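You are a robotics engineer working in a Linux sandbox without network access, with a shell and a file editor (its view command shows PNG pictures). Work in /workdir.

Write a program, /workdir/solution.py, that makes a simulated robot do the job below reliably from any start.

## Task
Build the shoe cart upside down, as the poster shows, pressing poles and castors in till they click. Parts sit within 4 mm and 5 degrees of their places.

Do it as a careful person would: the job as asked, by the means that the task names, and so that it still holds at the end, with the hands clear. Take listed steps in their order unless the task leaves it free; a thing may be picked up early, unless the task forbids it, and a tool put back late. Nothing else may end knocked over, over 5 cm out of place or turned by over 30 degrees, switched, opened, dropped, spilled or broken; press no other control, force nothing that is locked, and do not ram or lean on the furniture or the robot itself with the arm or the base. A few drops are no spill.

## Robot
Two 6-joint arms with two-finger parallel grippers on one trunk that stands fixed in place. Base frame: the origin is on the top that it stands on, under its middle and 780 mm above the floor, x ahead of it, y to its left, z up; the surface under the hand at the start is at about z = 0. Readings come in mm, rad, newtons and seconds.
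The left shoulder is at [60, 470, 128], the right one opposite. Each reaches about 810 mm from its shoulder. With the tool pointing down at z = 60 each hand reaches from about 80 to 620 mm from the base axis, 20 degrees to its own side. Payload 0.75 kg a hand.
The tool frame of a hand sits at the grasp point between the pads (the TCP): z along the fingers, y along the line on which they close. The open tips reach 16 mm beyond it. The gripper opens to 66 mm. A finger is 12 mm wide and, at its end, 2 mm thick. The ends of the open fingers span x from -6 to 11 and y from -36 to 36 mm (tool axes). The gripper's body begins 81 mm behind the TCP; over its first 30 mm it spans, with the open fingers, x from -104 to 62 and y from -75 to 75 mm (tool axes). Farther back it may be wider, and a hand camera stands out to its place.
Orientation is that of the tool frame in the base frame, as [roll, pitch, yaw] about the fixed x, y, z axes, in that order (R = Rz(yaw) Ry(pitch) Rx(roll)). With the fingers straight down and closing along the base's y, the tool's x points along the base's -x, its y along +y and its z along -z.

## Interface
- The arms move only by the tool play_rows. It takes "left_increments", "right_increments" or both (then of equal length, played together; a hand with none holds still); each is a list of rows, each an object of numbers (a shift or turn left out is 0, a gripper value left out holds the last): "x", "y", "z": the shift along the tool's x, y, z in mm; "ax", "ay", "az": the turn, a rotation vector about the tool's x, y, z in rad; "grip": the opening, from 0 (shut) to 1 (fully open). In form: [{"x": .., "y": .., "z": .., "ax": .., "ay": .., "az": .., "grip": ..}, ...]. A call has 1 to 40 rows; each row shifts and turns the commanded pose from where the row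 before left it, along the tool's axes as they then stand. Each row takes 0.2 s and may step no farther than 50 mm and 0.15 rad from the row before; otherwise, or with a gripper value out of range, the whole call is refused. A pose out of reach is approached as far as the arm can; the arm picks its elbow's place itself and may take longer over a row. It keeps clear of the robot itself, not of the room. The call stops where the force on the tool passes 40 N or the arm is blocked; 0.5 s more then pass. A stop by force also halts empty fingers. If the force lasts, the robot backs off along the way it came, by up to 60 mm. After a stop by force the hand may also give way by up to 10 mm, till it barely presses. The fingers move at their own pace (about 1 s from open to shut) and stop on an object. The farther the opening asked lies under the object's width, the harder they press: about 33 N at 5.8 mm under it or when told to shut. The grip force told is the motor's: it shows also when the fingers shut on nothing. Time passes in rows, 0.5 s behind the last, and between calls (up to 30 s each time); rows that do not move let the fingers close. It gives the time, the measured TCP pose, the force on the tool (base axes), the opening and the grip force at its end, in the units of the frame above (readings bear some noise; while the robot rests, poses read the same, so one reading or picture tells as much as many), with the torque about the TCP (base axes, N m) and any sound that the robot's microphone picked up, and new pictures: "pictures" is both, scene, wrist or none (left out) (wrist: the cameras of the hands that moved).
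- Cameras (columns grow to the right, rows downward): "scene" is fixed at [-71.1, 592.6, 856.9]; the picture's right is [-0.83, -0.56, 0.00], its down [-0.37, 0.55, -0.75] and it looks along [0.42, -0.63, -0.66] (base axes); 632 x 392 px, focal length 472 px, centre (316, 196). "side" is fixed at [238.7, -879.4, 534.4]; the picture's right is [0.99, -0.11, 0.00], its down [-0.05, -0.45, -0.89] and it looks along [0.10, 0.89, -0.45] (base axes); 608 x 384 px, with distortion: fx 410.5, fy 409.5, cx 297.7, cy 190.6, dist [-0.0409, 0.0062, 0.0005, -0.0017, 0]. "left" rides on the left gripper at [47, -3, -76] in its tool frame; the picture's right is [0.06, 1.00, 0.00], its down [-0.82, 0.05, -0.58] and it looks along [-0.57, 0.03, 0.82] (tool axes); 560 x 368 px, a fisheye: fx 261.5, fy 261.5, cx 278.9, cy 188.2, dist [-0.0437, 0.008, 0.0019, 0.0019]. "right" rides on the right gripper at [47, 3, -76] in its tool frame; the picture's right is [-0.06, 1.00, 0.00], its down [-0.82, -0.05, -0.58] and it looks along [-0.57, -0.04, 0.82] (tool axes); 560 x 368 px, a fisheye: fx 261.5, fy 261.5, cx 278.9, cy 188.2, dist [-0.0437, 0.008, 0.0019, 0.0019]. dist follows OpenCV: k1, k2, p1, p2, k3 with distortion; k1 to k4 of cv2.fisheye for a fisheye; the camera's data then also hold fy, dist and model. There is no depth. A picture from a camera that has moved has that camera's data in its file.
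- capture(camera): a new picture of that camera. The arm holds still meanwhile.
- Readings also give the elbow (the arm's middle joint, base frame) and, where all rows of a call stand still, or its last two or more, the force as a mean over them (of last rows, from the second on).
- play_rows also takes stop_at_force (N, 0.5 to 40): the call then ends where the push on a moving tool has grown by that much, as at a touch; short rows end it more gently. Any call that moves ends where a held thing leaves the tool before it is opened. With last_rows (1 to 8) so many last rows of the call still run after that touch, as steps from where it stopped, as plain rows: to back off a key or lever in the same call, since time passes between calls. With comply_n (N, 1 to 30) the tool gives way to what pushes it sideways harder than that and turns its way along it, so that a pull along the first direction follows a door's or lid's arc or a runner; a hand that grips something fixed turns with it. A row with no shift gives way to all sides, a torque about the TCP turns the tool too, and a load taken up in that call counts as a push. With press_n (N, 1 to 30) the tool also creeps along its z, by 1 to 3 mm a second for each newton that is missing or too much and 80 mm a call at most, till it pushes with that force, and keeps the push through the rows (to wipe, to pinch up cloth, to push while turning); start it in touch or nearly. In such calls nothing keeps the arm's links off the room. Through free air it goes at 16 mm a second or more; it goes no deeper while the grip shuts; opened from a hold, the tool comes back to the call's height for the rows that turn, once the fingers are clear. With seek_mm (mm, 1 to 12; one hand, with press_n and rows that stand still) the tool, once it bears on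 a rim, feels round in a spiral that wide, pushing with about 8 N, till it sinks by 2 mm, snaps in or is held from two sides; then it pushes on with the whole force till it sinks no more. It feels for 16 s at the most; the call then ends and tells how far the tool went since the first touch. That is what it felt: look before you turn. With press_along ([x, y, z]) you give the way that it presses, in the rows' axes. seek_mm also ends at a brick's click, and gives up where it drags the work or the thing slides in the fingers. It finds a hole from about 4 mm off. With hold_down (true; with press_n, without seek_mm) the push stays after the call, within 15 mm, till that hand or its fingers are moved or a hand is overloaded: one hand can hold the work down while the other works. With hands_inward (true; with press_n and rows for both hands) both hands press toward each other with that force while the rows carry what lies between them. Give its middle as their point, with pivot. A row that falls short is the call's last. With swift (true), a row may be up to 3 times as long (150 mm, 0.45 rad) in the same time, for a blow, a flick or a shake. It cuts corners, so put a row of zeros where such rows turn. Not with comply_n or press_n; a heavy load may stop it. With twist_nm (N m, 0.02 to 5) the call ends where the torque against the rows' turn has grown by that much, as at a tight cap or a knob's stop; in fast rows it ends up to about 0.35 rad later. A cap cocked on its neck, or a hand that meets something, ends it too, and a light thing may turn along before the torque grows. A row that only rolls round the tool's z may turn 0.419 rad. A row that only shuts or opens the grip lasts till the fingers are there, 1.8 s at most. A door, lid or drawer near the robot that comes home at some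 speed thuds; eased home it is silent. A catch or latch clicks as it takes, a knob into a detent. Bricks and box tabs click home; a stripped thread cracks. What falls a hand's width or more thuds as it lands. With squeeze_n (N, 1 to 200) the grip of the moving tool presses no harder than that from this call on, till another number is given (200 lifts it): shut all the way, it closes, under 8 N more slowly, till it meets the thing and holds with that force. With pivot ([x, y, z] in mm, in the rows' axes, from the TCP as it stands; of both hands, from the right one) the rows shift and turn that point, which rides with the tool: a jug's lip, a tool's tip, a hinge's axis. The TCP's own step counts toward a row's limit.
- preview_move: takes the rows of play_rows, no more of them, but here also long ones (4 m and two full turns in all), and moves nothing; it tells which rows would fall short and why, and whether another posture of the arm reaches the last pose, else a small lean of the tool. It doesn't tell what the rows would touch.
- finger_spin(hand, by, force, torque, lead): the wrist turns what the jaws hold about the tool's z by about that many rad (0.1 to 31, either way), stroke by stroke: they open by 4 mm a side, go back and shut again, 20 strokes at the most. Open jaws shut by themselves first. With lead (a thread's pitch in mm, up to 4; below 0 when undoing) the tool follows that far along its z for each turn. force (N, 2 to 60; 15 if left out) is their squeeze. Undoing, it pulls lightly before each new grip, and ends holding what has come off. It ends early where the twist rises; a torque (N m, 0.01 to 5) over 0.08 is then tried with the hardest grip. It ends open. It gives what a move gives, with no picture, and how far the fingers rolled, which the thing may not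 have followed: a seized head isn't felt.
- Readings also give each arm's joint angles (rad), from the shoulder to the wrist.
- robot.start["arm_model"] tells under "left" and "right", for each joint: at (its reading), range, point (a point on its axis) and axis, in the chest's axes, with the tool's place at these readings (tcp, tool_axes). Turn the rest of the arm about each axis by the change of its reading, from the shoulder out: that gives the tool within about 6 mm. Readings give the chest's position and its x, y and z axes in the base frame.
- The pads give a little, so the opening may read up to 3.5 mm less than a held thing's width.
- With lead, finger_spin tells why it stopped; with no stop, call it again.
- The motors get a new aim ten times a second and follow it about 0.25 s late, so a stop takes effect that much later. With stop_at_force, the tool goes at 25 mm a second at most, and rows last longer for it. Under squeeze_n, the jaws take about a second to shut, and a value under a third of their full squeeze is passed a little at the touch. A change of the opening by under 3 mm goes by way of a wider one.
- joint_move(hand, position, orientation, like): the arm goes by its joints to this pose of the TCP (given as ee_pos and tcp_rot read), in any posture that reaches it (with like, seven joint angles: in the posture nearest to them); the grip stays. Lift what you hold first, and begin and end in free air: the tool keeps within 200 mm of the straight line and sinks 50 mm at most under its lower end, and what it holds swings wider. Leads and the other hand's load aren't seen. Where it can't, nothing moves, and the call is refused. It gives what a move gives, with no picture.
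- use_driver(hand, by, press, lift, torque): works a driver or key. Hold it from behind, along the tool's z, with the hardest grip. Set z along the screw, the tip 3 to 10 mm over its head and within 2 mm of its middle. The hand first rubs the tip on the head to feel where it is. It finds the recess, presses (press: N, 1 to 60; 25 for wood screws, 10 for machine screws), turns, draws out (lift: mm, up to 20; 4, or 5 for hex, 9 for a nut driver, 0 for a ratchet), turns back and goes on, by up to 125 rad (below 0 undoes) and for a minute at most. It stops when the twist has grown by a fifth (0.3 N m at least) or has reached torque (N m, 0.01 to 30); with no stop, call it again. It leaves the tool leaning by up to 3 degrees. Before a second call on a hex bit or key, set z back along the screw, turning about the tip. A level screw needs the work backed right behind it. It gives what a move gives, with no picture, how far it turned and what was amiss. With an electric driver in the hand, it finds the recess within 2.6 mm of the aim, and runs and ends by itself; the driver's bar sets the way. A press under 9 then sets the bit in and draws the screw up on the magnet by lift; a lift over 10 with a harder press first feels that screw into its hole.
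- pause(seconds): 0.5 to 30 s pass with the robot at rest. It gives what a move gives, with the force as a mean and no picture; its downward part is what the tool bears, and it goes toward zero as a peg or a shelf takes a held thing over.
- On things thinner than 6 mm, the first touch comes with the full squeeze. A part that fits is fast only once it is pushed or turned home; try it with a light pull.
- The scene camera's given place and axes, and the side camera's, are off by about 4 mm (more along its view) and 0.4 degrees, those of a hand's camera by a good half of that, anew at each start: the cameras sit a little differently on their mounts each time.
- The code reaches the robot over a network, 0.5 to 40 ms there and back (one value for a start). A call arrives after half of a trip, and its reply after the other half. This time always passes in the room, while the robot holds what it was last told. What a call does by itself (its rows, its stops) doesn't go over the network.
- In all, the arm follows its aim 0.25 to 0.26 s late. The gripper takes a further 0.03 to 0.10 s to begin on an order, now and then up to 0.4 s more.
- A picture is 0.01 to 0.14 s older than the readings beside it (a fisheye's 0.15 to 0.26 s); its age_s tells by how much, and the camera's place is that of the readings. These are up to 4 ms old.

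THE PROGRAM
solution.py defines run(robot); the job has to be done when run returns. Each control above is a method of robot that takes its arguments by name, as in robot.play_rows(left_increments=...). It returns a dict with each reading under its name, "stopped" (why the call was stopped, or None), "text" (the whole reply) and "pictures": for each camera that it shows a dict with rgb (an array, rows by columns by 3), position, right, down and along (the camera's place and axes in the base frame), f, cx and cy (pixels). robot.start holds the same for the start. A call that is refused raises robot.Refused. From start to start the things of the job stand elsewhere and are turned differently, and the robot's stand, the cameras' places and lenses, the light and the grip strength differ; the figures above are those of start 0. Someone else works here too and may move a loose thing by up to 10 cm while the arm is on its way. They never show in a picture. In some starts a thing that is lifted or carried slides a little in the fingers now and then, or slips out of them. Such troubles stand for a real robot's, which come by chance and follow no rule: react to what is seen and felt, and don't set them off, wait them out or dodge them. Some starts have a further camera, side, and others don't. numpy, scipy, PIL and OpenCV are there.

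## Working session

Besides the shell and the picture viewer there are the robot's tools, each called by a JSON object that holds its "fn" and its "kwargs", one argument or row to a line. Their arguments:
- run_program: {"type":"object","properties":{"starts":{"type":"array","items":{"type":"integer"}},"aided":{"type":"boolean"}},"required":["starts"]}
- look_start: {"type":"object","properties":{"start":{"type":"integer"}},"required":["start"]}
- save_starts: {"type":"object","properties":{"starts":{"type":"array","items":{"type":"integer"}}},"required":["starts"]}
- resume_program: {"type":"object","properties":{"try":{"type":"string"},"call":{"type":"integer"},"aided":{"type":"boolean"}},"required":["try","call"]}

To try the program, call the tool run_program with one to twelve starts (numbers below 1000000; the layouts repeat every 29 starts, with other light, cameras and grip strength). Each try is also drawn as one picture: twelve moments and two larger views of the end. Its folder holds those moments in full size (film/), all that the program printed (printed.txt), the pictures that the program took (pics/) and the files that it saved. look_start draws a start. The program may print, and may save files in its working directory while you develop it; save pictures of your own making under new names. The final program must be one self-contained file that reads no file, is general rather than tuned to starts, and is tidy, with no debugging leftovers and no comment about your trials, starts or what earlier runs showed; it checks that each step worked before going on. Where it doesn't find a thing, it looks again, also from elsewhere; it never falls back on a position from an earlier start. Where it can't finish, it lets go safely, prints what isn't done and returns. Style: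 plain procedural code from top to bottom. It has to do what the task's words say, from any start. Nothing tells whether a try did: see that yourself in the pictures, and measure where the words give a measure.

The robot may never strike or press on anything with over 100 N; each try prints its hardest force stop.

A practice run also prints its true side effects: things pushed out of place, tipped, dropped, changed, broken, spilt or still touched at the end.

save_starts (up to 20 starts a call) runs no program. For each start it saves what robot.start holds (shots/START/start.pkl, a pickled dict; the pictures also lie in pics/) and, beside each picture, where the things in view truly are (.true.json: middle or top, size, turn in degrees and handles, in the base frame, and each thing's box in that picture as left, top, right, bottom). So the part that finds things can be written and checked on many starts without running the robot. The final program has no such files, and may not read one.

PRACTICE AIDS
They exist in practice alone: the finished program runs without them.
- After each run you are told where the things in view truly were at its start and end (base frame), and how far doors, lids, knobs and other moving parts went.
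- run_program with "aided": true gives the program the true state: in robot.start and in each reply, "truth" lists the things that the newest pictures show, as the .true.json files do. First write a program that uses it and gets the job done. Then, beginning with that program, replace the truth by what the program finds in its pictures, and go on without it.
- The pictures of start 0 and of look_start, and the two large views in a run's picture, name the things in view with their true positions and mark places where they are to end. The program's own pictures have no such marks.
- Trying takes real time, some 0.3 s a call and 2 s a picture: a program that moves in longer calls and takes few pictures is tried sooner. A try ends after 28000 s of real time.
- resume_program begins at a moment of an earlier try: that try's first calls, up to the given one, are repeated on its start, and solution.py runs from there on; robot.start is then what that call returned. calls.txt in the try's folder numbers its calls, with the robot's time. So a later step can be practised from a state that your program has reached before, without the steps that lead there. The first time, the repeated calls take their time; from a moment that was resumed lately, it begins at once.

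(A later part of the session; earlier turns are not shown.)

{"fn": "run_program", "kwargs": {
  "starts": [42,29,31,35],
  "aided": true
}}

```text
start 42: the program crashed; ended at 1673 s after 965 calls; force stops 0; side effects: none; picture: runs/034_start42/film.png
truly, at the start (base frame, mm): white cart shelf middle [335.0, 8.0, 17.0], turned 1.0 degrees; blue cart shelf middle [335.0, 270.0, 17.0], turned 0.0 degrees; castor sleeve middle [423.0, -232.0, 25.0], turned -150.0 degrees; castor sleeve middle [293.0, -226.0, 25.0], turned -90.0 degrees; castor sleeve middle [523.0, -232.0, 17.0], turned 147.0 degrees; castor sleeve middle [549.0, -52.0, 17.0], turned 37.0 degrees; cart pole middle [335.0, -273.0, 28.0], turned -90.0 degrees; castor middle [219.0, -173.0, 35.0], turned -90.0 degrees; cart pole middle [335.0, -313.0, 28.0], turned -90.0 degrees; castor middle [145.0, -207.0, 8.0], turned 151.0 degrees; cart pole middle [335.0, -353.0, 28.0], turned -90.0 degrees; castor middle [553.0, -191.0, 8.0], turned -101.0 degrees; cart pole middle [335.0, -393.0, 28.0], turned -90.0 degrees; castor middle [385.0, -139.0, 26.0], turned -90.0 degrees; spray bottle trigger middle [566.0, 463.0, 225.0], turned to -0.0 degrees (shut 0.0, open 20.0); sponge middle [240.0, 500.0, 16.0]
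truly, at the end (base frame, mm): white cart shelf middle [327.0, 0.0, 17.0], turned -3.0 degrees; blue cart shelf middle [327.0, 0.0, 285.0], turned 177.0 degrees; castor sleeve middle [167.0, 111.0, 319.0], turned 146.0 degrees; castor sleeve middle [488.0, -111.0, 319.0], turned -171.0 degrees; castor sleeve middle [499.0, 92.0, 319.0], turned 45.0 degrees; castor sleeve middle [156.0, -92.0, 319.0], turned 22.0 degrees; cart pole middle [500.0, 92.0, 162.0], turned -60.0 degrees; castor middle [81.0, -169.0, 18.0], turned 16.0 degrees; cart pole middle [488.0, -111.0, 162.0], turned -89.0 degrees; castor middle [173.0, 120.0, 343.0], turned -33.0 degrees; cart pole middle [167.0, 111.0, 162.0], turned 40.0 degrees; castor middle [498.0, -107.0, 343.0], turned -68.0 degrees; cart pole middle [155.0, -92.0, 162.0], turned -78.0 degrees; castor middle [502.0, 81.0, 343.0], turned -169.0 degrees; first cart wheel pair middle [98.0, -152.0, 18.0], turned to -80.8 degrees (shut 0.0, open 360.0); cart parts board middle [336.0, -277.0, 14.0], turned -90.0 degrees
truly, parts that move: spray bottle trigger turns from 0 (shut) to 20 (open) degrees: -0 at the start, -0 to -0 on the way, -0 at the end; first cart wheel pair turns from 0 (shut) to 360 (open) degrees: -0 at the start, -85.9 to 1.6 on the way, -80.8 at the end; fourth cart wheel pair turns from 0 (shut) to 360 (open) degrees: 3.8 at the start, 2.1 to 6.3 on the way, 5.2 at the end; third cart wheel pair turns from 0 (shut) to 360 (open) degrees: -12.4 at the start, -12.4 to -10.2 on the way, -10.9 at the end; second cart wheel pair turns from 0 (shut) to 360 (open) degrees: -11.7 at the start, -11.7 to -9.6 on the way, -9.6 at the end

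start 29: the program ran to its end; ended at 1269 s after 702 calls; force stops 0; side effects: none; picture: runs/034_start29/film.png
truly, at the start (base frame, mm): white cart shelf middle [385.0, 5.0, 17.0], turned 0.0 degrees; blue cart shelf middle [385.0, 270.0, 17.0], turned 0.0 degrees; castor sleeve middle [315.0, -223.0, 25.0], turned 162.0 degrees; castor sleeve middle [177.0, -271.0, 11.0], turned 90.0 degrees; castor sleeve middle [597.0, -322.0, 11.0], turned 113.0 degrees; castor sleeve middle [576.0, -292.0, 11.0], turned 171.0 degrees; cart pole middle [385.0, -273.0, 28.0], turned -90.0 degrees; castor middle [269.0, -173.0, 35.0], turned -90.0 degrees; cart pole middle [385.0, -313.0, 28.0], turned -90.0 degrees; castor middle [189.0, -200.0, 21.0], turned 178.0 degrees; cart pole middle [385.0, -353.0, 28.0], turned -90.0 degrees; castor middle [591.0, -206.0, 8.0], turned 172.0 degrees; cart pole middle [385.0, -393.0, 28.0], turned -90.0 degrees; castor middle [442.0, -174.0, 33.0], turned 19.0 degrees; sponge middle [290.0, 500.0, 16.0]; lid of the brown polish middle [280.0, -480.0, 16.0], turned -80.0 degrees
truly, at the end (base frame, mm): white cart shelf middle [391.0, 8.0, 17.0], turned 2.0 degrees; blue cart shelf middle [391.0, 8.0, 285.0], turned -178.0 degrees; castor sleeve middle [228.0, -98.0, 319.0], turned 44.0 degrees; castor sleeve middle [221.0, 104.0, 319.0], turned 62.0 degrees; castor sleeve middle [555.0, 114.0, 319.0], turned 106.0 degrees; castor sleeve middle [560.0, -89.0, 319.0], turned 80.0 degrees; cart pole middle [560.0, -89.0, 162.0], turned -85.0 degrees; castor middle [224.0, 115.0, 343.0], turned -15.0 degrees; cart pole middle [227.0, -98.0, 162.0], turned -86.0 degrees; castor middle [560.0, 105.0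, 343.0], turned -147.0 degrees; cart pole middle [221.0, 105.0, 162.0], turned 19.0 degrees; castor middle [237.0, -93.0, 343.0], turned -60.0 degrees; cart pole middle [554.0, 114.0, 162.0], turned -44.0 degrees; castor middle [565.0, -79.0, 343.0], turned -29.0 degrees; lid of the brown polish middle [280.0, -480.0, 16.0], turned -80.0 degrees; sponge middle [290.0, 500.0, 16.0]
truly, parts that move: first cart wheel pair turns from 0 (shut) to 360 (open) degrees: -0 at the start, -0.8 to 1.5 on the way, -0.6 at the end; fourth cart wheel pair turns from 0 (shut) to 360 (open) degrees: -1.2 at the start, -1.2 to -0.2 on the way, -0.8 at the end; second cart wheel pair turns from 0 (shut) to 360 (open) degrees: 0.8 at the start, 0.7 to 4.7 on the way, 3.9 at the end; third cart wheel pair turns from 0 (shut) to 360 (open) degrees: 44 at the start, 44 to 44.8 on the way, 44.8 at the end; middle drawer of the bench slides from 0 (shut) to 360 (open) mm: 0 at the start, 0 to 0 on the way, 0 at the end; spray bottle trigger turns from 0 (shut) to 20 (open) degrees: -0 at the start, -0 to -0 on the way, -0 at the end

start 31: the program ran to its end; ended at 1412 s after 786 calls; force stops 0; side effects: none; picture: runs/034_start31/film.png
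truly, at the start (base frame, mm): white cart shelf middle [385.0, 5.0, 17.0], turned 0.0 degrees; blue cart shelf middle [385.0, 270.0, 17.0], turned 0.0 degrees; castor sleeve middle [218.0, -233.0, 25.0], turned -59.0 degrees; castor sleeve middle [291.0, -218.0, 25.0], turned 12.0 degrees; castor sleeve middle [188.0, -175.0, 11.0], turned 87.0 degrees; castor sleeve middle [593.0, -117.0, 17.0], turned -81.0 degrees; cart pole middle [385.0, -273.0, 28.0], turned -90.0 degrees; castor middle [269.0, -173.0, 35.0], turned -90.0 degrees; cart pole middle [385.0, -313.0, 28.0], turned -90.0 degrees; castor middle [354.0, -173.0, 35.0], turned -90.0 degrees; cart pole middle [385.0, -353.0, 28.0], turned -90.0 degrees; castor middle [468.0, -166.0, 33.0], turned -126.0 degrees; cart pole middle [385.0, -393.0, 28.0], turned -90.0 degrees; castor middle [543.0, -203.0, 16.0], turned 129.0 degrees; first cart wheel pair middle [271.0, -173.0, 59.0], turned to -0.0 degrees (shut 0.0, open 360.0); second cart wheel pair middle [356.0, -173.0, 59.0], turned to -0.0 degrees (shut 0.0, open 360.0)
truly, at the end (base frame, mm): white cart shelf middle [385.0, 5.0, 17.0], turned 0.0 degrees; blue cart shelf middle [385.0, 5.0, 285.0], turned 180.0 degrees; castor sleeve middle [218.0, 106.0, 319.0], turned 45.0 degrees; castor sleeve middle [218.0, -97.0, 319.0], turned -89.0 degrees; castor sleeve middle [551.0, -97.0, 319.0], turned -72.0 degrees; castor sleeve middle [551.0, 105.0, 318.0], turned 41.0 degrees; cart pole middle [218.0, 106.0, 162.0], turned 13.0 degrees; castor middle [561.0, -92.0, 343.0], turned -63.0 degrees; cart pole middle [551.0, 106.0, 162.0], turned -54.0 degrees; castor middle [554.0, 95.0, 343.0], turned -167.0 degrees; cart pole middle [218.0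, -97.0, 162.0], turned -88.0 degrees; castor middle [226.0, 114.0, 343.0], turned -46.0 degrees; cart pole middle [551.0, -97.0, 162.0], turned -74.0 degrees; castor middle [684.0, 98.0, 8.0], turned 97.0 degrees; lid of the brown polish middle [280.0, -480.0, 16.0], turned -80.0 degrees; sponge middle [290.0, 500.0, 16.0]
truly, parts that move: first cart wheel pair turns from 0 (shut) to 360 (open) degrees: -0 at the start, -0 to 3.6 on the way, 3.2 at the end; second cart wheel pair turns from 0 (shut) to 360 (open) degrees: -0 at the start, -0 to 2.8 on the way, 2.2 at the end; third cart wheel pair turns from 0 (shut) to 360 (open) degrees: -2.2 at the start, -2.2 to 1 on the way, 1 at the end; fourth cart wheel pair turns from 0 (shut) to 360 (open) degrees: 8.7 at the start, -25.4 to 8.9 on the way, -25.4 at the end; spray bottle trigger turns from 0 (shut) to 20 (open) degrees: -0 at the start, -0 to -0 on the way, -0 at the end

start 35: the program ran to its end; ended at 1308 s after 727 calls; force stops 0; side effects: none; picture: runs/034_start35/film.png
truly, at the start (base frame, mm): white cart shelf middle [385.0, 5.0, 17.0], turned 0.0 degrees; blue cart shelf middle [385.0, 270.0, 17.0], turned 0.0 degrees; castor sleeve middle [504.0, -212.0, 25.0], turned 80.0 degrees; castor sleeve middle [434.0, -223.0, 25.0], turned 89.0 degrees; castor sleeve middle [181.0, -150.0, 11.0], turned 92.0 degrees; castor sleeve middle [620.0, -152.0, 17.0], turned -41.0 degrees; cart pole middle [385.0, -273.0, 28.0], turned -90.0 degrees; castor middle [269.0, -173.0, 35.0], turned -90.0 degrees; cart pole middle [385.0, -313.0, 28.0], turned -90.0 degrees; castor middle [354.0, -173.0, 35.0], turned -90.0 degrees; cart pole middle [385.0, -353.0, 28.0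], turned -90.0 degrees; castor middle [439.0, -173.0, 35.0], turned -90.0 degrees; cart pole middle [385.0, -393.0, 28.0], turned -90.0 degrees; castor middle [673.0, -128.0, 11.0], turned -74.0 degrees; first cart wheel pair middle [271.0, -173.0, 59.0], turned to -0.0 degrees (shut 0.0, open 360.0); second cart wheel pair middle [356.0, -173.0, 59.0], turned to -0.0 degrees (shut 0.0, open 360.0)
truly, at the end (base frame, mm): white cart shelf middle [386.0, 7.0, 17.0], turned 2.0 degrees; blue cart shelf middle [386.0, 7.0, 285.0], turned -178.0 degrees; castor sleeve middle [555.0, -88.0, 319.0], turned 3.0 degrees; castor sleeve middle [216.0, 103.0, 319.0], turned 60.0 degrees; castor sleeve middle [549.0, 114.0, 319.0], turned -93.0 degrees; castor sleeve middle [223.0, -100.0, 319.0], turned -105.0 degrees; cart pole middle [223.0, -99.0, 162.0], turned -90.0 degrees; castor middle [221.0, 114.0, 343.0], turned -24.0 degrees; cart pole middle [216.0, 104.0, 162.0], turned 15.0 degrees; castor middle [552.0, 104.0, 343.0], turned -165.0 degrees; cart pole middle [549.0, 114.0, 162.0], turned -6.0 degrees; castor middle [233.0, -96.0, 343.0], turned -75.0 degrees; cart pole middle [556.0, -89.0, 162.0], turned -72.0 degrees; castor middle [561.0, -79.0, 343.0], turned -28.0 degrees; lid of the brown polish middle [280.0, -480.0, 16.0], turned -80.0 degrees; sponge middle [290.0, 500.0, 16.0]
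truly, parts that move: first cart wheel pair turns from 0 (shut) to 360 (open) degrees: -0 at the start, -0 to 4.6 on the way, 3.9 at the end; second cart wheel pair turns from 0 (shut) to 360 (open) degrees: -0 at the start, -1.9 to 0.6 on the way, -0.7 at the end; third cart wheel pair turns from 0 (shut) to 360 (open) degrees: -0 at the start, -0 to 0.7 on the way, 0.3 at the end; fourth cart wheel pair turns from 0 (shut) to 360 (open) degrees: -11.7 at the start, -11.7 to -9.2 on the way, -9.8 at the end; spray bottle trigger turns from 0 (shut) to 20 (open) degrees: -0 at the start, -0 to -0 on the way, -0 at the end
```

```bash
cd /workdir; for s in 42 29 31 35; do echo "=== $s"; grep -E "TEXT|TAKE_UP|RESID|trying|giving|STOPPED|pop|thud|NOCLICK|elsewhere|built|fitted" runs/034_start$s/out.txt | grep -vE "^\[[1-8] " | cut -c1-330; tail -1 runs/034_start$s/out.txt | cut -c1-100; done
```

```text
=== 42
[0 0s] TAKE_UP left [ -0.3 -33.7 158.7   0.  190.1  -0.3] [-0.0, -0.34, 1.59, 0.0, 1.9, -0.0]
[9 46s]  TEXT taken
[10 59s]  TEXT left joints allow a turn about the tool's z of: [3.316, -2.618]
[12 63s]  TEXT taken
[13 73s]  TEXT left joints allow a turn about the tool's z of: [2.094, -4.014]
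[15 77s]  TEXT taken
[25 130s]  RESIDUAL left 7.47
[26 133s]  TEXT right joints allow a turn about the tool's z of: [2.094, -3.84]
[29 143s]  TEXT right joints allow a turn about the tool's z of: [5.76, -0.349]
[32 149s]  TEXT right joints allow a turn about the tool's z of: [4.363, -1.571]
[44 183s]  RESIDUAL right 10.64
[58 219s]  RESIDUAL right 7.56
[98 349s]   RESIDUAL right 9.27
[107 376s]  RESIDUAL right 8.45
[125 425s]  RESIDUAL right 9.13
[132 450s]   RESIDUAL right 8.92
[141 475s]   RESIDUAL right 7.66
[145 491s]   RESIDUAL right 7.46
[160 526s]   TAKE_UP right [-0.3  1.8 -0.5  3.5  1.2 -2.4] [1.08, 0.82, 0.82, -1.06, 0.59, -2.04]
[202 639s]   RESIDUAL left 7.33
[270 845s]   RESIDUAL left 8.99
[324 1004s]   STOPPED stopped in row 6 (left hand): the held thing left the tool; the commanded pose is now the measured one
[324 1004s]   TEXT stopped in row 6 (left hand): the held thing left the tool; the commanded pose is now the measured one
[324 1004s]   TAKE_UP left [ 1.1 -2.8 -2.5 -1.5  1.   6.5] [-0.22, -0.14, 2.1, 1.03, 1.64, -0.49]
trying again: the left arm stopped: stopped in row 6 (left hand): the held thing left the tool; the commanded pose is now the measured one
trying again: the left hand did not get hold of the blue shelf
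[365 1102s]   RESIDUAL right 7.4
[383 1170s]   RESIDUAL right 8.9
[394 1213s]   RESIDUAL right 9.43
[414 1276s]   RESIDUAL right 7.34
[467 1428s]   RESIDUAL right 8.49
[469 1441s]   RESIDUAL left 11.15
[470 1451s]   RESIDUAL right 7.64
[494 1509s]   RESIDUAL right 7.35
[506 1536s]   RESIDUAL right 8.2
[531 1604s]   RESIDUAL left 7.3
trying again: the sleeve is not where it was
[540 1623s]    RESIDUAL right 9.41
[543 1630s]    RESIDUAL right 9.54
[547 1641s]   RESIDUAL right 11.46
[562 1675s]   TAKE_UP right [-1.5  1.8 -0.7  1.8  1.4 -1.6] [1.44, 0.29, 0.97, -0.16, 0.98, 0.15]
[586 1730s]   TAKE_UP left [-1.9  2.3 -0.9  1.   1.  -1.8] [-0.13, -0.55, 1.74, 0.0, 1.75, -0.03]
trying again: the sleeve is not where it was
trying again: the sleeve is not where it was
[624 1814s]   RESIDUAL right 7.27
trying again: the sleeve is not where it was
[722 2121s]   TAKE_UP right [ 0.2 -1.2  4.5 -0.7 -1.1 -0. ] [0.93, 0.39, 0.9, 0.1, 0.79, 1.03]
[764 2259s]   RESIDUAL left 8.66
[784 2320s]    HEARD ['heard: pop']
[784 2320s]   NOCLICK 1
[847 2543s]   TAKE_UP right [-0.1  1.6 -0.9  0.1  0.6  0.7] [1.37, 0.1, 0.82, -0.08, 1.87, 0.02]
[868 2613s]   NOCLICK 1
[869 2615s]   HEARD ['heard: thud']
[875 2624s]   NOCLICK 2
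[880 2631s]   NOCLICK 3
trying again: the castor slipped out of the right hand
[918 2773s]   RESIDUAL left 9.09
[919 2776s]   RESIDUAL right 8.18
[950 2847s]   RESIDUAL right 7.08
[952 2851s]   RESIDUAL left 8.44
[964 2894s]   > inspect castor [ 104.6 -162.7   41.2]
=== 29
[0 0s] TAKE_UP left [ -0.2 -33.7 158.5   0.2 190.1  -0.5] [-0.0, -0.34, 1.58, 0.0, 1.9, -0.0]
[9 23s]  TEXT taken
[10 29s]  TEXT left joints allow a turn about the tool's z of: [0.873, -5.061]
[12 32s]  TEXT taken
[13 35s]  TEXT left joints allow a turn about the tool's z of: [1.222, -4.887]
[15 37s]  TEXT taken
[26 70s]  TEXT right joints allow a turn about the tool's z of: [2.269, -3.84]
[29 79s]  TEXT right joints allow a turn about the tool's z of: [5.76, -0.175]
[32 86s]  TEXT right joints allow a turn about the tool's z of: [5.585, -0.349]
[38 101s]  RESIDUAL right 8.94
[107 329s]   RESIDUAL right 9.22
[168 506s]   RESIDUAL left 7.97
[264 794s]   RESIDUAL right 10.11
[266 802s]   TAKE_UP left [ 0.2  1.7 -1.2 -0.1  0.7  0.5] [0.97, 0.68, 0.46, -0.3, 2.13, -2.34]
[282 870s]   RESIDUAL right 7.65
[316 990s]   RESIDUAL left 8.74
[336 1024s]   RESIDUAL left 7.16
[400 1197s]   RESIDUAL left 7.16
[423 1263s]   RESIDUAL left 8.9
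[479 1417s]   RESIDUAL left 8.6
trying again: the castor is not where it was
[551 1631s]   RESIDUAL right 8.32
[609 1822s]   HEARD ['heard: pop']
[615 1849s]   RESIDUAL left 7.84
[629 1912s]   RESIDUAL right 9.19
[648 1987s]    HEARD ['heard: pop']
[648 1987s]   NOCLICK 1
[658 2029s]   RESIDUAL left 9.88
[660 2036s]   RESIDUAL right 7.5
[676 2069s]   RESIDUAL left 7.98
the cart is built
[702 2164s] end
=== 31
[0 0s] TAKE_UP left [  0.  -33.7 158.5   0.  190.1  -0.5] [0.0, -0.34, 1.58, 0.0, 1.9, -0.0]
[9 20s]  TEXT taken
[10 26s]  TEXT left joints allow a turn about the tool's z of: [0.873, -5.061]
[12 29s]  TEXT taken
[13 34s]  TEXT left joints allow a turn about the tool's z of: [2.967, -2.967]
[15 36s]  TEXT taken
[26 70s]  TEXT right joints allow a turn about the tool's z of: [2.094, -3.84]
[29 80s]  TEXT right joints allow a turn about the tool's z of: [5.76, -0.349]
[32 86s]  TEXT right joints allow a turn about the tool's z of: [4.538, -1.571]
[47 123s]  RESIDUAL left 7.26
[50 128s]  RESIDUAL left 7.26
[53 133s]  RESIDUAL left 7.26
[56 138s]  RESIDUAL left 7.26
[59 143s]  RESIDUAL left 7.55
[106 321s]   TAKE_UP right [-0.  -0.2  3.7 -0.2  0.4  1.3] [0.98, 0.93, 0.59, -0.83, 0.61, -2.22]
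[226 660s]   RESIDUAL right 7.57
[265 785s]   RESIDUAL right 7.23
[519 1549s]   RESIDUAL right 7.68
[542 1622s]   RESIDUAL left 7.62
trying again: out of the right arm's reach
[632 1901s]    HEARD ['heard: pop']
[632 1901s]   NOCLICK 1
[634 1906s]   HEARD ['heard: thud']
[640 1917s]   NOCLICK 2
trying again: the castor slipped out of the right hand
[646 1945s]   RESIDUAL right 8.67
[652 1972s]    RESIDUAL left 7.29
[655 1987s]   RESIDUAL left 8.94
[694 2128s]   RESIDUAL right 8.1
[707 2174s]   RESIDUAL right 7.32
[727 2241s]   RESIDUAL right 7.49
[733 2265s]   RESIDUAL right 8.02
[772 2400s]    HEARD ['heard: pop']
[772 2400s]   NOCLICK 1
trying again: no part is found that can be picked up
trying again: no part is found that can be picked up
trying again: no part is found that can be picked up
trying again: no part is found that can be picked up
trying again: no part is found that can be picked up
trying again: no part is found that can be picked up
trying again: no part is found that can be picked up
trying again: no part is found that can be picked up
trying again: no part is found that can be picked up
giving up: build_on did not work in 9 attempts
not fitted yet: castor
[786 2454s] end
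=== 35
[0 0s] TAKE_UP left [  0.  -33.7 158.5  -0.2 190.1  -0.2] [0.0, -0.34, 1.58, -0.0, 1.9, -0.0]
[9 23s]  TEXT taken
[10 29s]  TEXT left joints allow a turn about the tool's z of: [0.873, -5.061]
[12 32s]  TEXT taken
[13 37s]  TEXT left joints allow a turn about the tool's z of: [2.967, -2.967]
[15 40s]  TEXT taken
[26 74s]  TEXT right joints allow a turn about the tool's z of: [2.094, -3.84]
[29 82s]  TEXT right joints allow a turn about the tool's z of: [4.712, -1.222]
[32 90s]  TEXT right joints allow a turn about the tool's z of: [2.269, -3.84]
[101 315s]  RESIDUAL right 7.09
[115 360s]   RESIDUAL right 7.37
[155 482s]   RESIDUAL left 7.13
[295 902s]   RESIDUAL left 7.26
[372 1160s]   RESIDUAL right 7.45
[397 1218s]   TAKE_UP left [ 2.8  2.5 -1.4 -0.3  0.2  1.7] [-0.08, -0.55, 1.74, -0.01, 1.76, 0.03]
[414 1254s]   RESIDUAL right 7.67
[449 1334s]   RESIDUAL left 7.12
[450 1343s]   RESIDUAL right 11.18
[476 1422s]   RESIDUAL right 7.68
trying again: the sleeve is not where it was
[548 1625s]   RESIDUAL right 8.43
[602 1795s]   RESIDUAL right 7.25
[695 2153s]   RESIDUAL right 7.72
[716 2221s]    HEARD ['heard: pop']
[716 2221s]   NOCLICK 1
[726 2257s] RESIDUAL right 7.13
the cart is built
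[727 2258s] end
```

```bash
cd /workdir; show(){ awk -v a=$2 -v b=$3 '{n=substr($1,2)+0; if(n>=a&&n<=b)print}' runs/034_start$1/out.txt | sed -E 's/ +/ /g' | cut -c1-215; echo; }; show 31 609 637; show 42 845 872; show 42 778 792; show 29 600 616; show 29 642 657; show 35 710 725
```

```text
[611 1804s] < look_in_hand v141 0.58 [-0.2 0.1 -0.8 0.1 -1.6 0. ] gap 34.7
[611 1804s] > insert castor right 1 w35 [-1. -0. 46.] z[ 1. 0. -0.2]
[619 1850s] < sight v143 off [-0.2 -2.6 29. ] tilt [ 0. -1.] local [ 2.6 3.3 -1.6] doubt 0.11 sc [0.55, 0.59] | true [557.0, -89.0, 386.0] y-32 t2 mine [549.4 -86.4 385.7]
[621 1860s] < poise off [0.9 0.2 6.8] tilt [-0. -0.1]
[624 1867s] < sight v145 off [-2.1 3.9 9.5] tilt [-0.3 0.1] local [ 5.3 -1. -4. ] doubt 0.15 sc [0.49, 0.57] | true [554.0, -83.0, 366.0] y-32 t2 mine [550.3 -83.9 363.7]
[626 1876s] < poise off [-0.5 -0.2 6.8] tilt [-0.1 -0.1]
[627 1879s] step push 0 gap 34.7 F [7.2 2.9 0.8] | true [556.0, -87.0, 354.0] y-32 t2 mine [551.4 -86.9 350.7] | true [551.0, -97.0, 319.0] y-72 t0
[628 1881s] step push 0 gap 34.7 F [6.1 2.6 1.9] | true [555.0, -86.0, 352.0] y-32 t2 mine [550.9 -86.7 349.8] | true [551.0, -97.0, 319.0] y-72 t0
[629 1886s] step push 4 gap 34.7 F [5. 1.2 2.6] | true [556.0, -87.0, 344.0] y-32 t2 mine [551.4 -87.1 342. ] | true [551.0, -97.0, 318.0] y-72 t0
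[630 1889s] step push 4 gap 34.7 F [4.1 1.4 3.2] | true [556.0, -87.0, 344.0] y-32 t2 mine [551. -86.7 341.5] | true [551.0, -97.0, 318.0] y-72 t0
[631 1894s] HEARD ['heard: snap']
[631 1894s] step push 8 gap 34.2 F [2.7 0.8 7.5] | true [556.0, -87.0, 343.0] y-31 t0 mine [550.4 -86.3 341.8] | true [551.0, -97.0, 318.0] y-72 t0
[632 1901s] HEARD ['heard: pop']
[632 1901s] step push 0 gap 34.2 F [5.5 1.8 0.7] | true [554.0, -85.0, 343.0] y-31 t0 mine [549.9 -86.8 340.6] | true [550.0, -96.0, 319.0] y-72 t1
[632 1901s] < press height 2.51 [-2.5 1.4] F [5.5 1.8 0.7] 11.5/1 10.6/2 2.9/3 2.3/3 2.5/8 1.3/1
[632 1901s] NOCLICK 1
[634 1906s] HEARD ['heard: thud']
[634 1906s] shut right 0.1
[635 1908s] step push 0 gap 0.1 F [ 3.7 2. -0.1] | true [553.0, 95.0, 343.0] y-167 t0 mine [549.6 -87.2 341.3] | true [550.0, -97.0, 318.0] y-72 t0
[636 1910s] step push 4 gap 0.1 F [-2.5 -0.9 -1.6] | true [553.0, 95.0, 343.0] y-167 t0 mine [550.1 -88. 339.7] | true [550.0, -97.0, 318.0] y-72 t0
[637 1912s] step push 4 gap 0.1 F [-1.4 0.4 -0.5] | true [553.0, 95.0, 343.0] y-167 t0 mine [550.1 -88. 339.7] | true [550.0, -97.0, 318.0] y-72 t0

[845 2530s] < look_in_hand v190 0.53 [-0.8 1.1 1. 1. 0.2 -1.1] gap 34.4
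[845 2530s] < pick gap 34.4
[845 2530s] > insert castor right 3 w35 [ 3. -1. 48.] z[-0.3 0. -0.9]
[847 2543s] TAKE_UP right [-0.1 1.6 -0.9 0.1 0.6 0.7] [1.37, 0.1, 0.82, -0.08, 1.87, 0.02]
[854 2570s] < sight v192 off [ 4.7 -2.7 30.8] tilt [1.7 1. ] local [-5.6 -0.1 -2.6] doubt 0.36 sc [0.55, 0.49] | true [157.0, -105.0, 388.0] y162 t1 mine [ 155.7 -109.8 386.3]
[855 2574s] < poise off [-0.4 0. 8.4] tilt [ 0.1 -0. ]
[858 2578s] < sight v194 off [-4.5 0.5 9.5] tilt [ 0. -1.3] local [-1.7 0.1 -2.6] doubt 0.05 sc [0.51, 0.48] | true [149.0, -103.0, 365.0] y162 t2 mine [ 150. -107.1 364.5]
[859 2583s] < poise off [-0.1 -0.4 8.4] tilt [-0.1 0.2]
[860 2586s] step push 0 gap 34.8 F [1. 5.5 5. ] | true [154.0, -103.0, 354.0] y162 t1 mine [ 154.8 -107.5 352.9] | true [156.0, -92.0, 319.0] y23 t0
[861 2587s] step push 0 gap 34.8 F [1.3 4.8 4.4] | true [155.0, -103.0, 350.0] y161 t1 mine [ 154.9 -107.3 349.4] | true [156.0, -92.0, 319.0] y23 t0
[862 2590s] step push 0 gap 34.8 F [0.6 4.9 3.9] | true [155.0, -103.0, 345.0] y161 t1 mine [ 154.9 -107.3 344.2] | true [156.0, -92.0, 319.0] y23 t0
[863 2594s] step push 0 gap 34.8 F [0.8 5.4 6.6] | true [154.0, -103.0, 344.0] y161 t2 mine [ 154.8 -108. 343.2] | true [156.0, -92.0, 318.0] y23 t0
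[864 2598s] step push 4 gap 34.8 F [1.4 3.3 8.7] | true [154.0, -104.0, 343.0] y161 t2 mine [ 154.3 -108.3 342.1] | true [156.0, -92.0, 319.0] y23 t1
[865 2602s] step push 4 gap 34.8 F [ 0.4 4.6 10.3] | true [154.0, -104.0, 343.0] y161 t2 mine [ 155. -108.7 342.3] | true [156.0, -92.0, 319.0] y23 t1
[866 2606s] step push 8 gap 34.8 F [1.4 0.3 6.3] | true [154.0, -104.0, 343.0] y161 t2 mine [ 155. -108.7 342.3] | true [156.0, -92.0, 319.0] y23 t1
[867 2610s] step push 12 gap 34.8 F [ 0.5 -0.9 9.2] | true [154.0, -104.0, 343.0] y161 t2 mine [ 155. -108.7 342.3] | true [156.0, -92.0, 319.0] y23 t2
[868 2613s] < press height 2.24 [ 0.6 -1.1] F [ 0. -2.6 -2.5] 12.7/5 9.2/4 4.0/4 3.0/7 2.0/9 2.2/10 2.2/6 2.2/9 2.2/-2
[868 2613s] NOCLICK 1
[869 2615s] HEARD ['heard: thud']
[870 2617s] shut right 0.0
[871 2618s] step push 0 gap 0.0 F [0.9 2.8 1.6] | true [173.0, 120.0, 343.0] y-33 t0 mine [ 154.9 -108.7 342.3] | true [156.0, -92.0, 319.0] y22 t0
[872 2620s] step push 4 gap 0.0 F [1. 1.4 1.4] | true [173.0, 120.0, 343.0] y-33 t0 mine [ 154.9 -108.7 342.3] | true [156.0, -92.0, 319.0] y22 t0

[778 2296s] step push 0 gap 34.1 F [3.6 3.7 1.9] | true [501.0, -105.0, 354.0] y-66 t1 mine [ 500.5 -109.7 352.6] | true [491.0, -108.0, 319.0] y-170 t0
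[779 2299s] step push 0 gap 34.1 F [3.7 5.3 1.8] | true [501.0, -104.0, 346.0] y-65 t1 mine [ 501.1 -108.9 346.3] | true [491.0, -108.0, 319.0] y-170 t0
[780 2302s] step push 0 gap 34.1 F [3.9 4. 1.2] | true [501.0, -104.0, 345.0] y-66 t1 mine [ 501.6 -109.7 344. ] | true [491.0, -108.0, 319.0] y-170 t0
[781 2305s] step push 0 gap 34.1 F [3.6 5. 3.7] | true [501.0, -104.0, 345.0] y-66 t1 mine [ 501.5 -109.8 344.9] | true [491.0, -108.0, 318.0] y-170 t0
[782 2309s] step push 4 gap 34.1 F [2.7 0.6 3.3] | true [500.0, -104.0, 344.0] y-66 t1 mine [ 502. -111.2 343.9] | true [491.0, -108.0, 318.0] y-170 t0
[783 2314s] HEARD ['heard: snap']
[783 2314s] step push 8 gap 34.1 F [3.9 0. 3.1] | true [500.0, -105.0, 343.0] y-66 t0 mine [ 502. -111.1 343.9] | true [490.0, -109.0, 318.0] y-170 t0
[784 2320s] HEARD ['heard: pop']
[784 2320s] step push 0 gap 34.1 F [ 0.4 3.7 -0.8] | true [500.0, -106.0, 345.0] y-66 t0 mine [ 502.2 -112.1 344.7] | true [490.0, -109.0, 319.0] y-170 t0
[784 2320s] < press height 2.12 [ 1.8 -3.2] F [ 0.4 3.7 -0.8] 13.9/2 10.9/2 4.6/2 2.3/1 3.1/4 2.1/3 2.1/3 2.9/-1
[784 2320s] NOCLICK 1
[786 2324s] shut right 34.5
[787 2327s] step push 0 gap 34.5 F [ 0.6 -0.9 0. ] | true [499.0, -107.0, 345.0] y-68 t2 mine [ 502.5 -114.7 345.3] | true [489.0, -110.0, 319.0] y-171 t0
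[788 2332s] step push 4 gap 34.5 F [ 1.1 -1. 0.9] | true [498.0, -107.0, 345.0] y-69 t2 mine [ 501. -114.8 344.5] | true [489.0, -110.0, 319.0] y-171 t0
[789 2337s] step push 8 gap 34.5 F [ 2.1 -0.3 3.5] | true [498.0, -107.0, 344.0] y-69 t2 mine [ 501.3 -115.5 344.6] | true [488.0, -111.0, 318.0] y-171 t0
[790 2342s] HEARD ['heard: snap']
[790 2342s] step push 12 gap 34.5 F [ 0.1 -1.8 6.1] | true [498.0, -107.0, 343.0] y-68 t1 mine [ 501.3 -115.5 344.6] | true [488.0, -111.0, 318.0] y-171 t0
[791 2352s] step push 0 gap 34.5 F [ 1.6 5.4 -1.4] | true [498.0, -107.0, 343.0] y-69 t1 mine [ 501.3 -115.6 344.4] | true [488.0, -111.0, 318.0] y-171 t0
[791 2352s] < press height 2.81 [ 0.9 -6.7] F [ 1.6 5.4 -1.4] 3.5/0 2.7/1 2.8/4 2.8/6 2.7/-1

[600 1793s] < poise off [-0.9 0. 8. ] tilt [ 0.2 -0.1]
[603 1799s] < sight v139 off [1.2 1.7 3.1] tilt [-0.1 -0.3] local [-3.2 0.1 -0.3] doubt 0.3 sc [0.6, 0.51] | true [551.0, -85.0, 360.0] y-30 t2 mine [549.3 -88.3 360.6]
[604 1807s] < poise off [-0.5 0.2 9. ] tilt [ 0.2 -0.3]
[605 1809s] step push 0 gap 34.4 F [-0.6 -0.3 1.5] | true [550.0, -86.0, 353.0] y-30 t2 mine [548.7 -89.3 353.5] | true [545.0, -96.0, 319.0] y79 t180
[606 1811s] step push 0 gap 34.4 F [ 0.2 -0.1 1.3] | true [550.0, -86.0, 348.0] y-30 t2 mine [548.2 -89.4 348.3] | true [545.0, -96.0, 319.0] y79 t180
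[607 1815s] HEARD ['heard: snap']
[607 1815s] step push 0 gap 34.4 F [ 3.9 -0.2 7.5] | true [551.0, -86.0, 343.0] y-30 t1 mine [548.8 -89.8 344.1] | true [544.0, -96.0, 318.0] y79 t180
[608 1819s] step push 0 gap 34.4 F [-0.7 -2.5 4.3] | true [551.0, -86.0, 343.0] y-30 t1 mine [549.2 -90. 344.1] | true [545.0, -96.0, 318.0] y79 t180
[608 1819s] < press height 3.53 [1. 0.2] F [-0.7 -2.5 4.3] 13.0/2 7.9/1 3.5/8 3.5/4
[609 1822s] HEARD ['heard: pop']
[610 1824s] shut right 34.3
[611 1827s] HEARD ['heard: snap']
[611 1827s] step push 0 gap 34.3 F [4.9 1. 6.6] | true [550.0, -87.0, 343.0] y-30 t0 mine [549.3 -90.2 343.1] | true [544.0, -96.0, 318.0] y79 t180
[612 1830s] step push 0 gap 34.3 F [-0.1 -0.3 1.5] | true [551.0, -87.0, 343.0] y-30 t0 mine [549.3 -90.2 343.4] | true [544.0, -96.0, 319.0] y79 t180
[612 1830s] < press height 2.55 [ 1.3 -0. ] F [-0.1 -0.3 1.5] 2.6/7 2.9/2
[614 1834s] rss 337
[614 1834s] < insert white [378.5 2.5 0. ] -0.43 | true [379.0, 6.0, 17.0] y0 t0 mine [378.5 2.5 17. ]
[614 1834s] CHECKPOINT state_614.pkl
[614 1834s] < fit_next None
[614 1834s] > fit_next castor [2, 3]
[614 1836s] > pick castor@[ 258. -176. 54.] tilt 2 right w35 [ 0. 0. 48.] z[ 0.9 0. -0.5] cost 0.0 wider 0.0
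[615 1849s] RESIDUAL left 7.84

[642 1960s] step push 0 gap 34.2 F [1.7 8.2 4.3] | true [226.0, 117.0, 354.0] y-16 t1 mine [228.9 115.1 353. ] | true [223.0, 106.0, 319.0] y60 t0
[643 1963s] step push 0 gap 34.2 F [1.8 7.7 3. ] | true [226.0, 118.0, 349.0] y-16 t1 mine [229.2 115.2 349. ] | true [223.0, 106.0, 319.0] y60 t0
[644 1966s] step push 0 gap 34.2 F [4. 7.4 4.3] | true [226.0, 116.0, 344.0] y-16 t1 mine [227.6 114. 344.5] | true [223.0, 106.0, 318.0] y60 t0
[645 1970s] step push 0 gap 34.2 F [1.3 8.2 4.2] | true [226.0, 116.0, 345.0] y-16 t1 mine [227.6 114. 345. ] | true [223.0, 106.0, 318.0] y60 t0
[646 1975s] step push 4 gap 34.2 F [0. 3.5 0.5] | true [226.0, 116.0, 344.0] y-16 t1 mine [227.6 114. 345. ] | true [223.0, 106.0, 318.0] y60 t0
[647 1980s] HEARD ['heard: snap']
[647 1980s] step push 8 gap 34.2 F [-1.1 -0.2 0.3] | true [225.0, 114.0, 343.0] y-16 t0 mine [227.2 112.4 342.9] | true [223.0, 104.0, 319.0] y60 t0
[648 1987s] HEARD ['heard: pop']
[648 1987s] step push 0 gap 34.2 F [1.2 6.2 2.3] | true [224.0, 116.0, 343.0] y-16 t1 mine [227.4 113. 342.8] | true [222.0, 104.0, 319.0] y60 t0
[648 1987s] < press height 1.45 [-1.9 -1.4] F [1.2 6.2 2.3] 11.6/4 7.5/3 2.9/4 3.4/4 3.4/0 1.5/0 1.4/2
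[648 1987s] NOCLICK 1
[650 1993s] shut right 34.6
[651 1997s] step push 0 gap 34.6 F [-1.1 -2.4 -3.4] | true [224.0, 114.0, 348.0] y-15 t1 mine [226.5 113.3 344.1] | true [222.0, 103.0, 319.0] y62 t0
[652 2001s] step push 4 gap 34.6 F [-1.7 -2.7 -2.3] | true [224.0, 113.0, 348.0] y-15 t1 mine [226.1 112.6 344.6] | true [222.0, 103.0, 319.0] y62 t0
[653 2005s] step push 8 gap 34.6 F [-0.3 0.6 1.8] | true [225.0, 114.0, 346.0] y-15 t2 mine [225.4 112.6 345.1] | true [222.0, 103.0, 319.0] y62 t0
[654 2010s] HEARD ['heard: snap']
[654 2010s] step push 12 gap 34.6 F [-0.4 -4.5 2.5] | true [225.0, 115.0, 343.0] y-15 t1 mine [225.6 113.3 342.9] | true [222.0, 104.0, 318.0] y62 t0
[655 2019s] step push 0 gap 34.6 F [ 2.5 3.5 -1.6] | true [225.0, 116.0, 343.0] y-16 t0 mine [226. 114.2 341.9] | true [221.0, 105.0, 319.0] y62 t0
[655 2019s] < press height 1.45 [-3.4 -0.2] F [ 2.5 3.5 -1.6] 2.5/-3 3.0/-2 3.6/2 1.4/2 0.4/-2
[657 2022s] rss 337
[657 2022s] < insert white [382.3 2.1 0. ] -0.84 | true [391.0, 8.0, 17.0] y1 t0 mine [382.4 2.1 17. ]
[657 2022s] CHECKPOINT state_657.pkl
[657 2022s] < fit_next None
[657 2022s] > fit_next castor [3]
[657 2023s] > pick castor@[ 587. -211. 27.] tilt 51 right w35 [ 1. 0. 48.] z[ 0.6 0. -0.8] cost 0.0 wider 0.0

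[710 2201s] < poise off [-0.1 0.4 7.8] tilt [-0.2 0. ]
[711 2204s] step push 0 gap 34.3 F [-0.7 3.7 2.9] | true [234.0, -95.0, 354.0] y-74 t2 mine [240.2 -93.9 353.6] | true [222.0, -99.0, 319.0] y-106 t0
[712 2205s] step push 0 gap 34.3 F [0.7 4.3 2.1] | true [234.0, -96.0, 350.0] y-74 t2 mine [240. -94.3 349.7] | true [222.0, -99.0, 319.0] y-106 t0
[713 2209s] step push 0 gap 34.3 F [0.7 3.9 2.9] | true [234.0, -95.0, 345.0] y-74 t2 mine [239.7 -93.8 343.3] | true [223.0, -99.0, 319.0] y-106 t0
[714 2212s] step push 0 gap 34.3 F [-0.5 4.1 5.1] | true [234.0, -96.0, 344.0] y-74 t2 mine [240.2 -94.4 342.8] | true [224.0, -99.0, 318.0] y-106 t0
[715 2216s] HEARD ['heard: snap']
[715 2216s] step push 4 gap 34.3 F [0.7 3.3 5.7] | true [234.0, -96.0, 343.0] y-74 t1 mine [239.7 -94. 341.7] | true [224.0, -99.0, 318.0] y-105 t0
[716 2221s] HEARD ['heard: pop']
[716 2221s] step push 0 gap 34.4 F [ 0.2 2. -0.6] | true [234.0, -96.0, 343.0] y-74 t1 mine [240.1 -94.6 342.9] | true [224.0, -99.0, 319.0] y-105 t0
[716 2221s] < press height 0.42 [ 0.3 -0.4] F [ 0.2 2. -0.6] 12.5/3 8.5/2 2.1/3 1.5/5 0.4/6 1.6/-1
[716 2221s] NOCLICK 1
[718 2227s] shut right 34.2
[719 2231s] step push 0 gap 34.2 F [-0.6 0.5 0.1] | true [234.0, -96.0, 344.0] y-75 t0 mine [240.4 -94.6 343.2] | true [224.0, -99.0, 318.0] y-105 t0
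[720 2235s] step push 4 gap 34.2 F [0.3 0.4 0.7] | true [233.0, -97.0, 344.0] y-75 t1 mine [240.2 -94.6 343. ] | true [223.0, -99.0, 318.0] y-105 t0
[721 2239s] HEARD ['heard: snap']
[721 2239s] step push 8 gap 34.2 F [1.4 1.5 2.1] | true [233.0, -97.0, 343.0] y-75 t0 mine [239.1 -94.3 341.9] | true [223.0, -100.0, 318.0] y-105 t0
[722 2244s] step push 0 gap 34.2 F [0.3 3.7 2.6] | true [233.0, -96.0, 343.0] y-75 t0 mine [239.4 -94.6 341.6] | true [223.0, -100.0, 318.0] y-105 t0
[722 2244s] < press height 0.64 [-0.5 -0.4] F [0.3 3.7 2.6] 1.8/0 1.7/1 0.6/2 0.3/3
[724 2248s] rss 336
[724 2248s] < insert white [389.3 4.7 -0. ] 0.42 | true [386.0, 7.0, 17.0] y2 t0 mine [389.3 4.7 17. ]
[724 2248s] CHECKPOINT state_724.pkl
[724 2248s] < fit_next None
```

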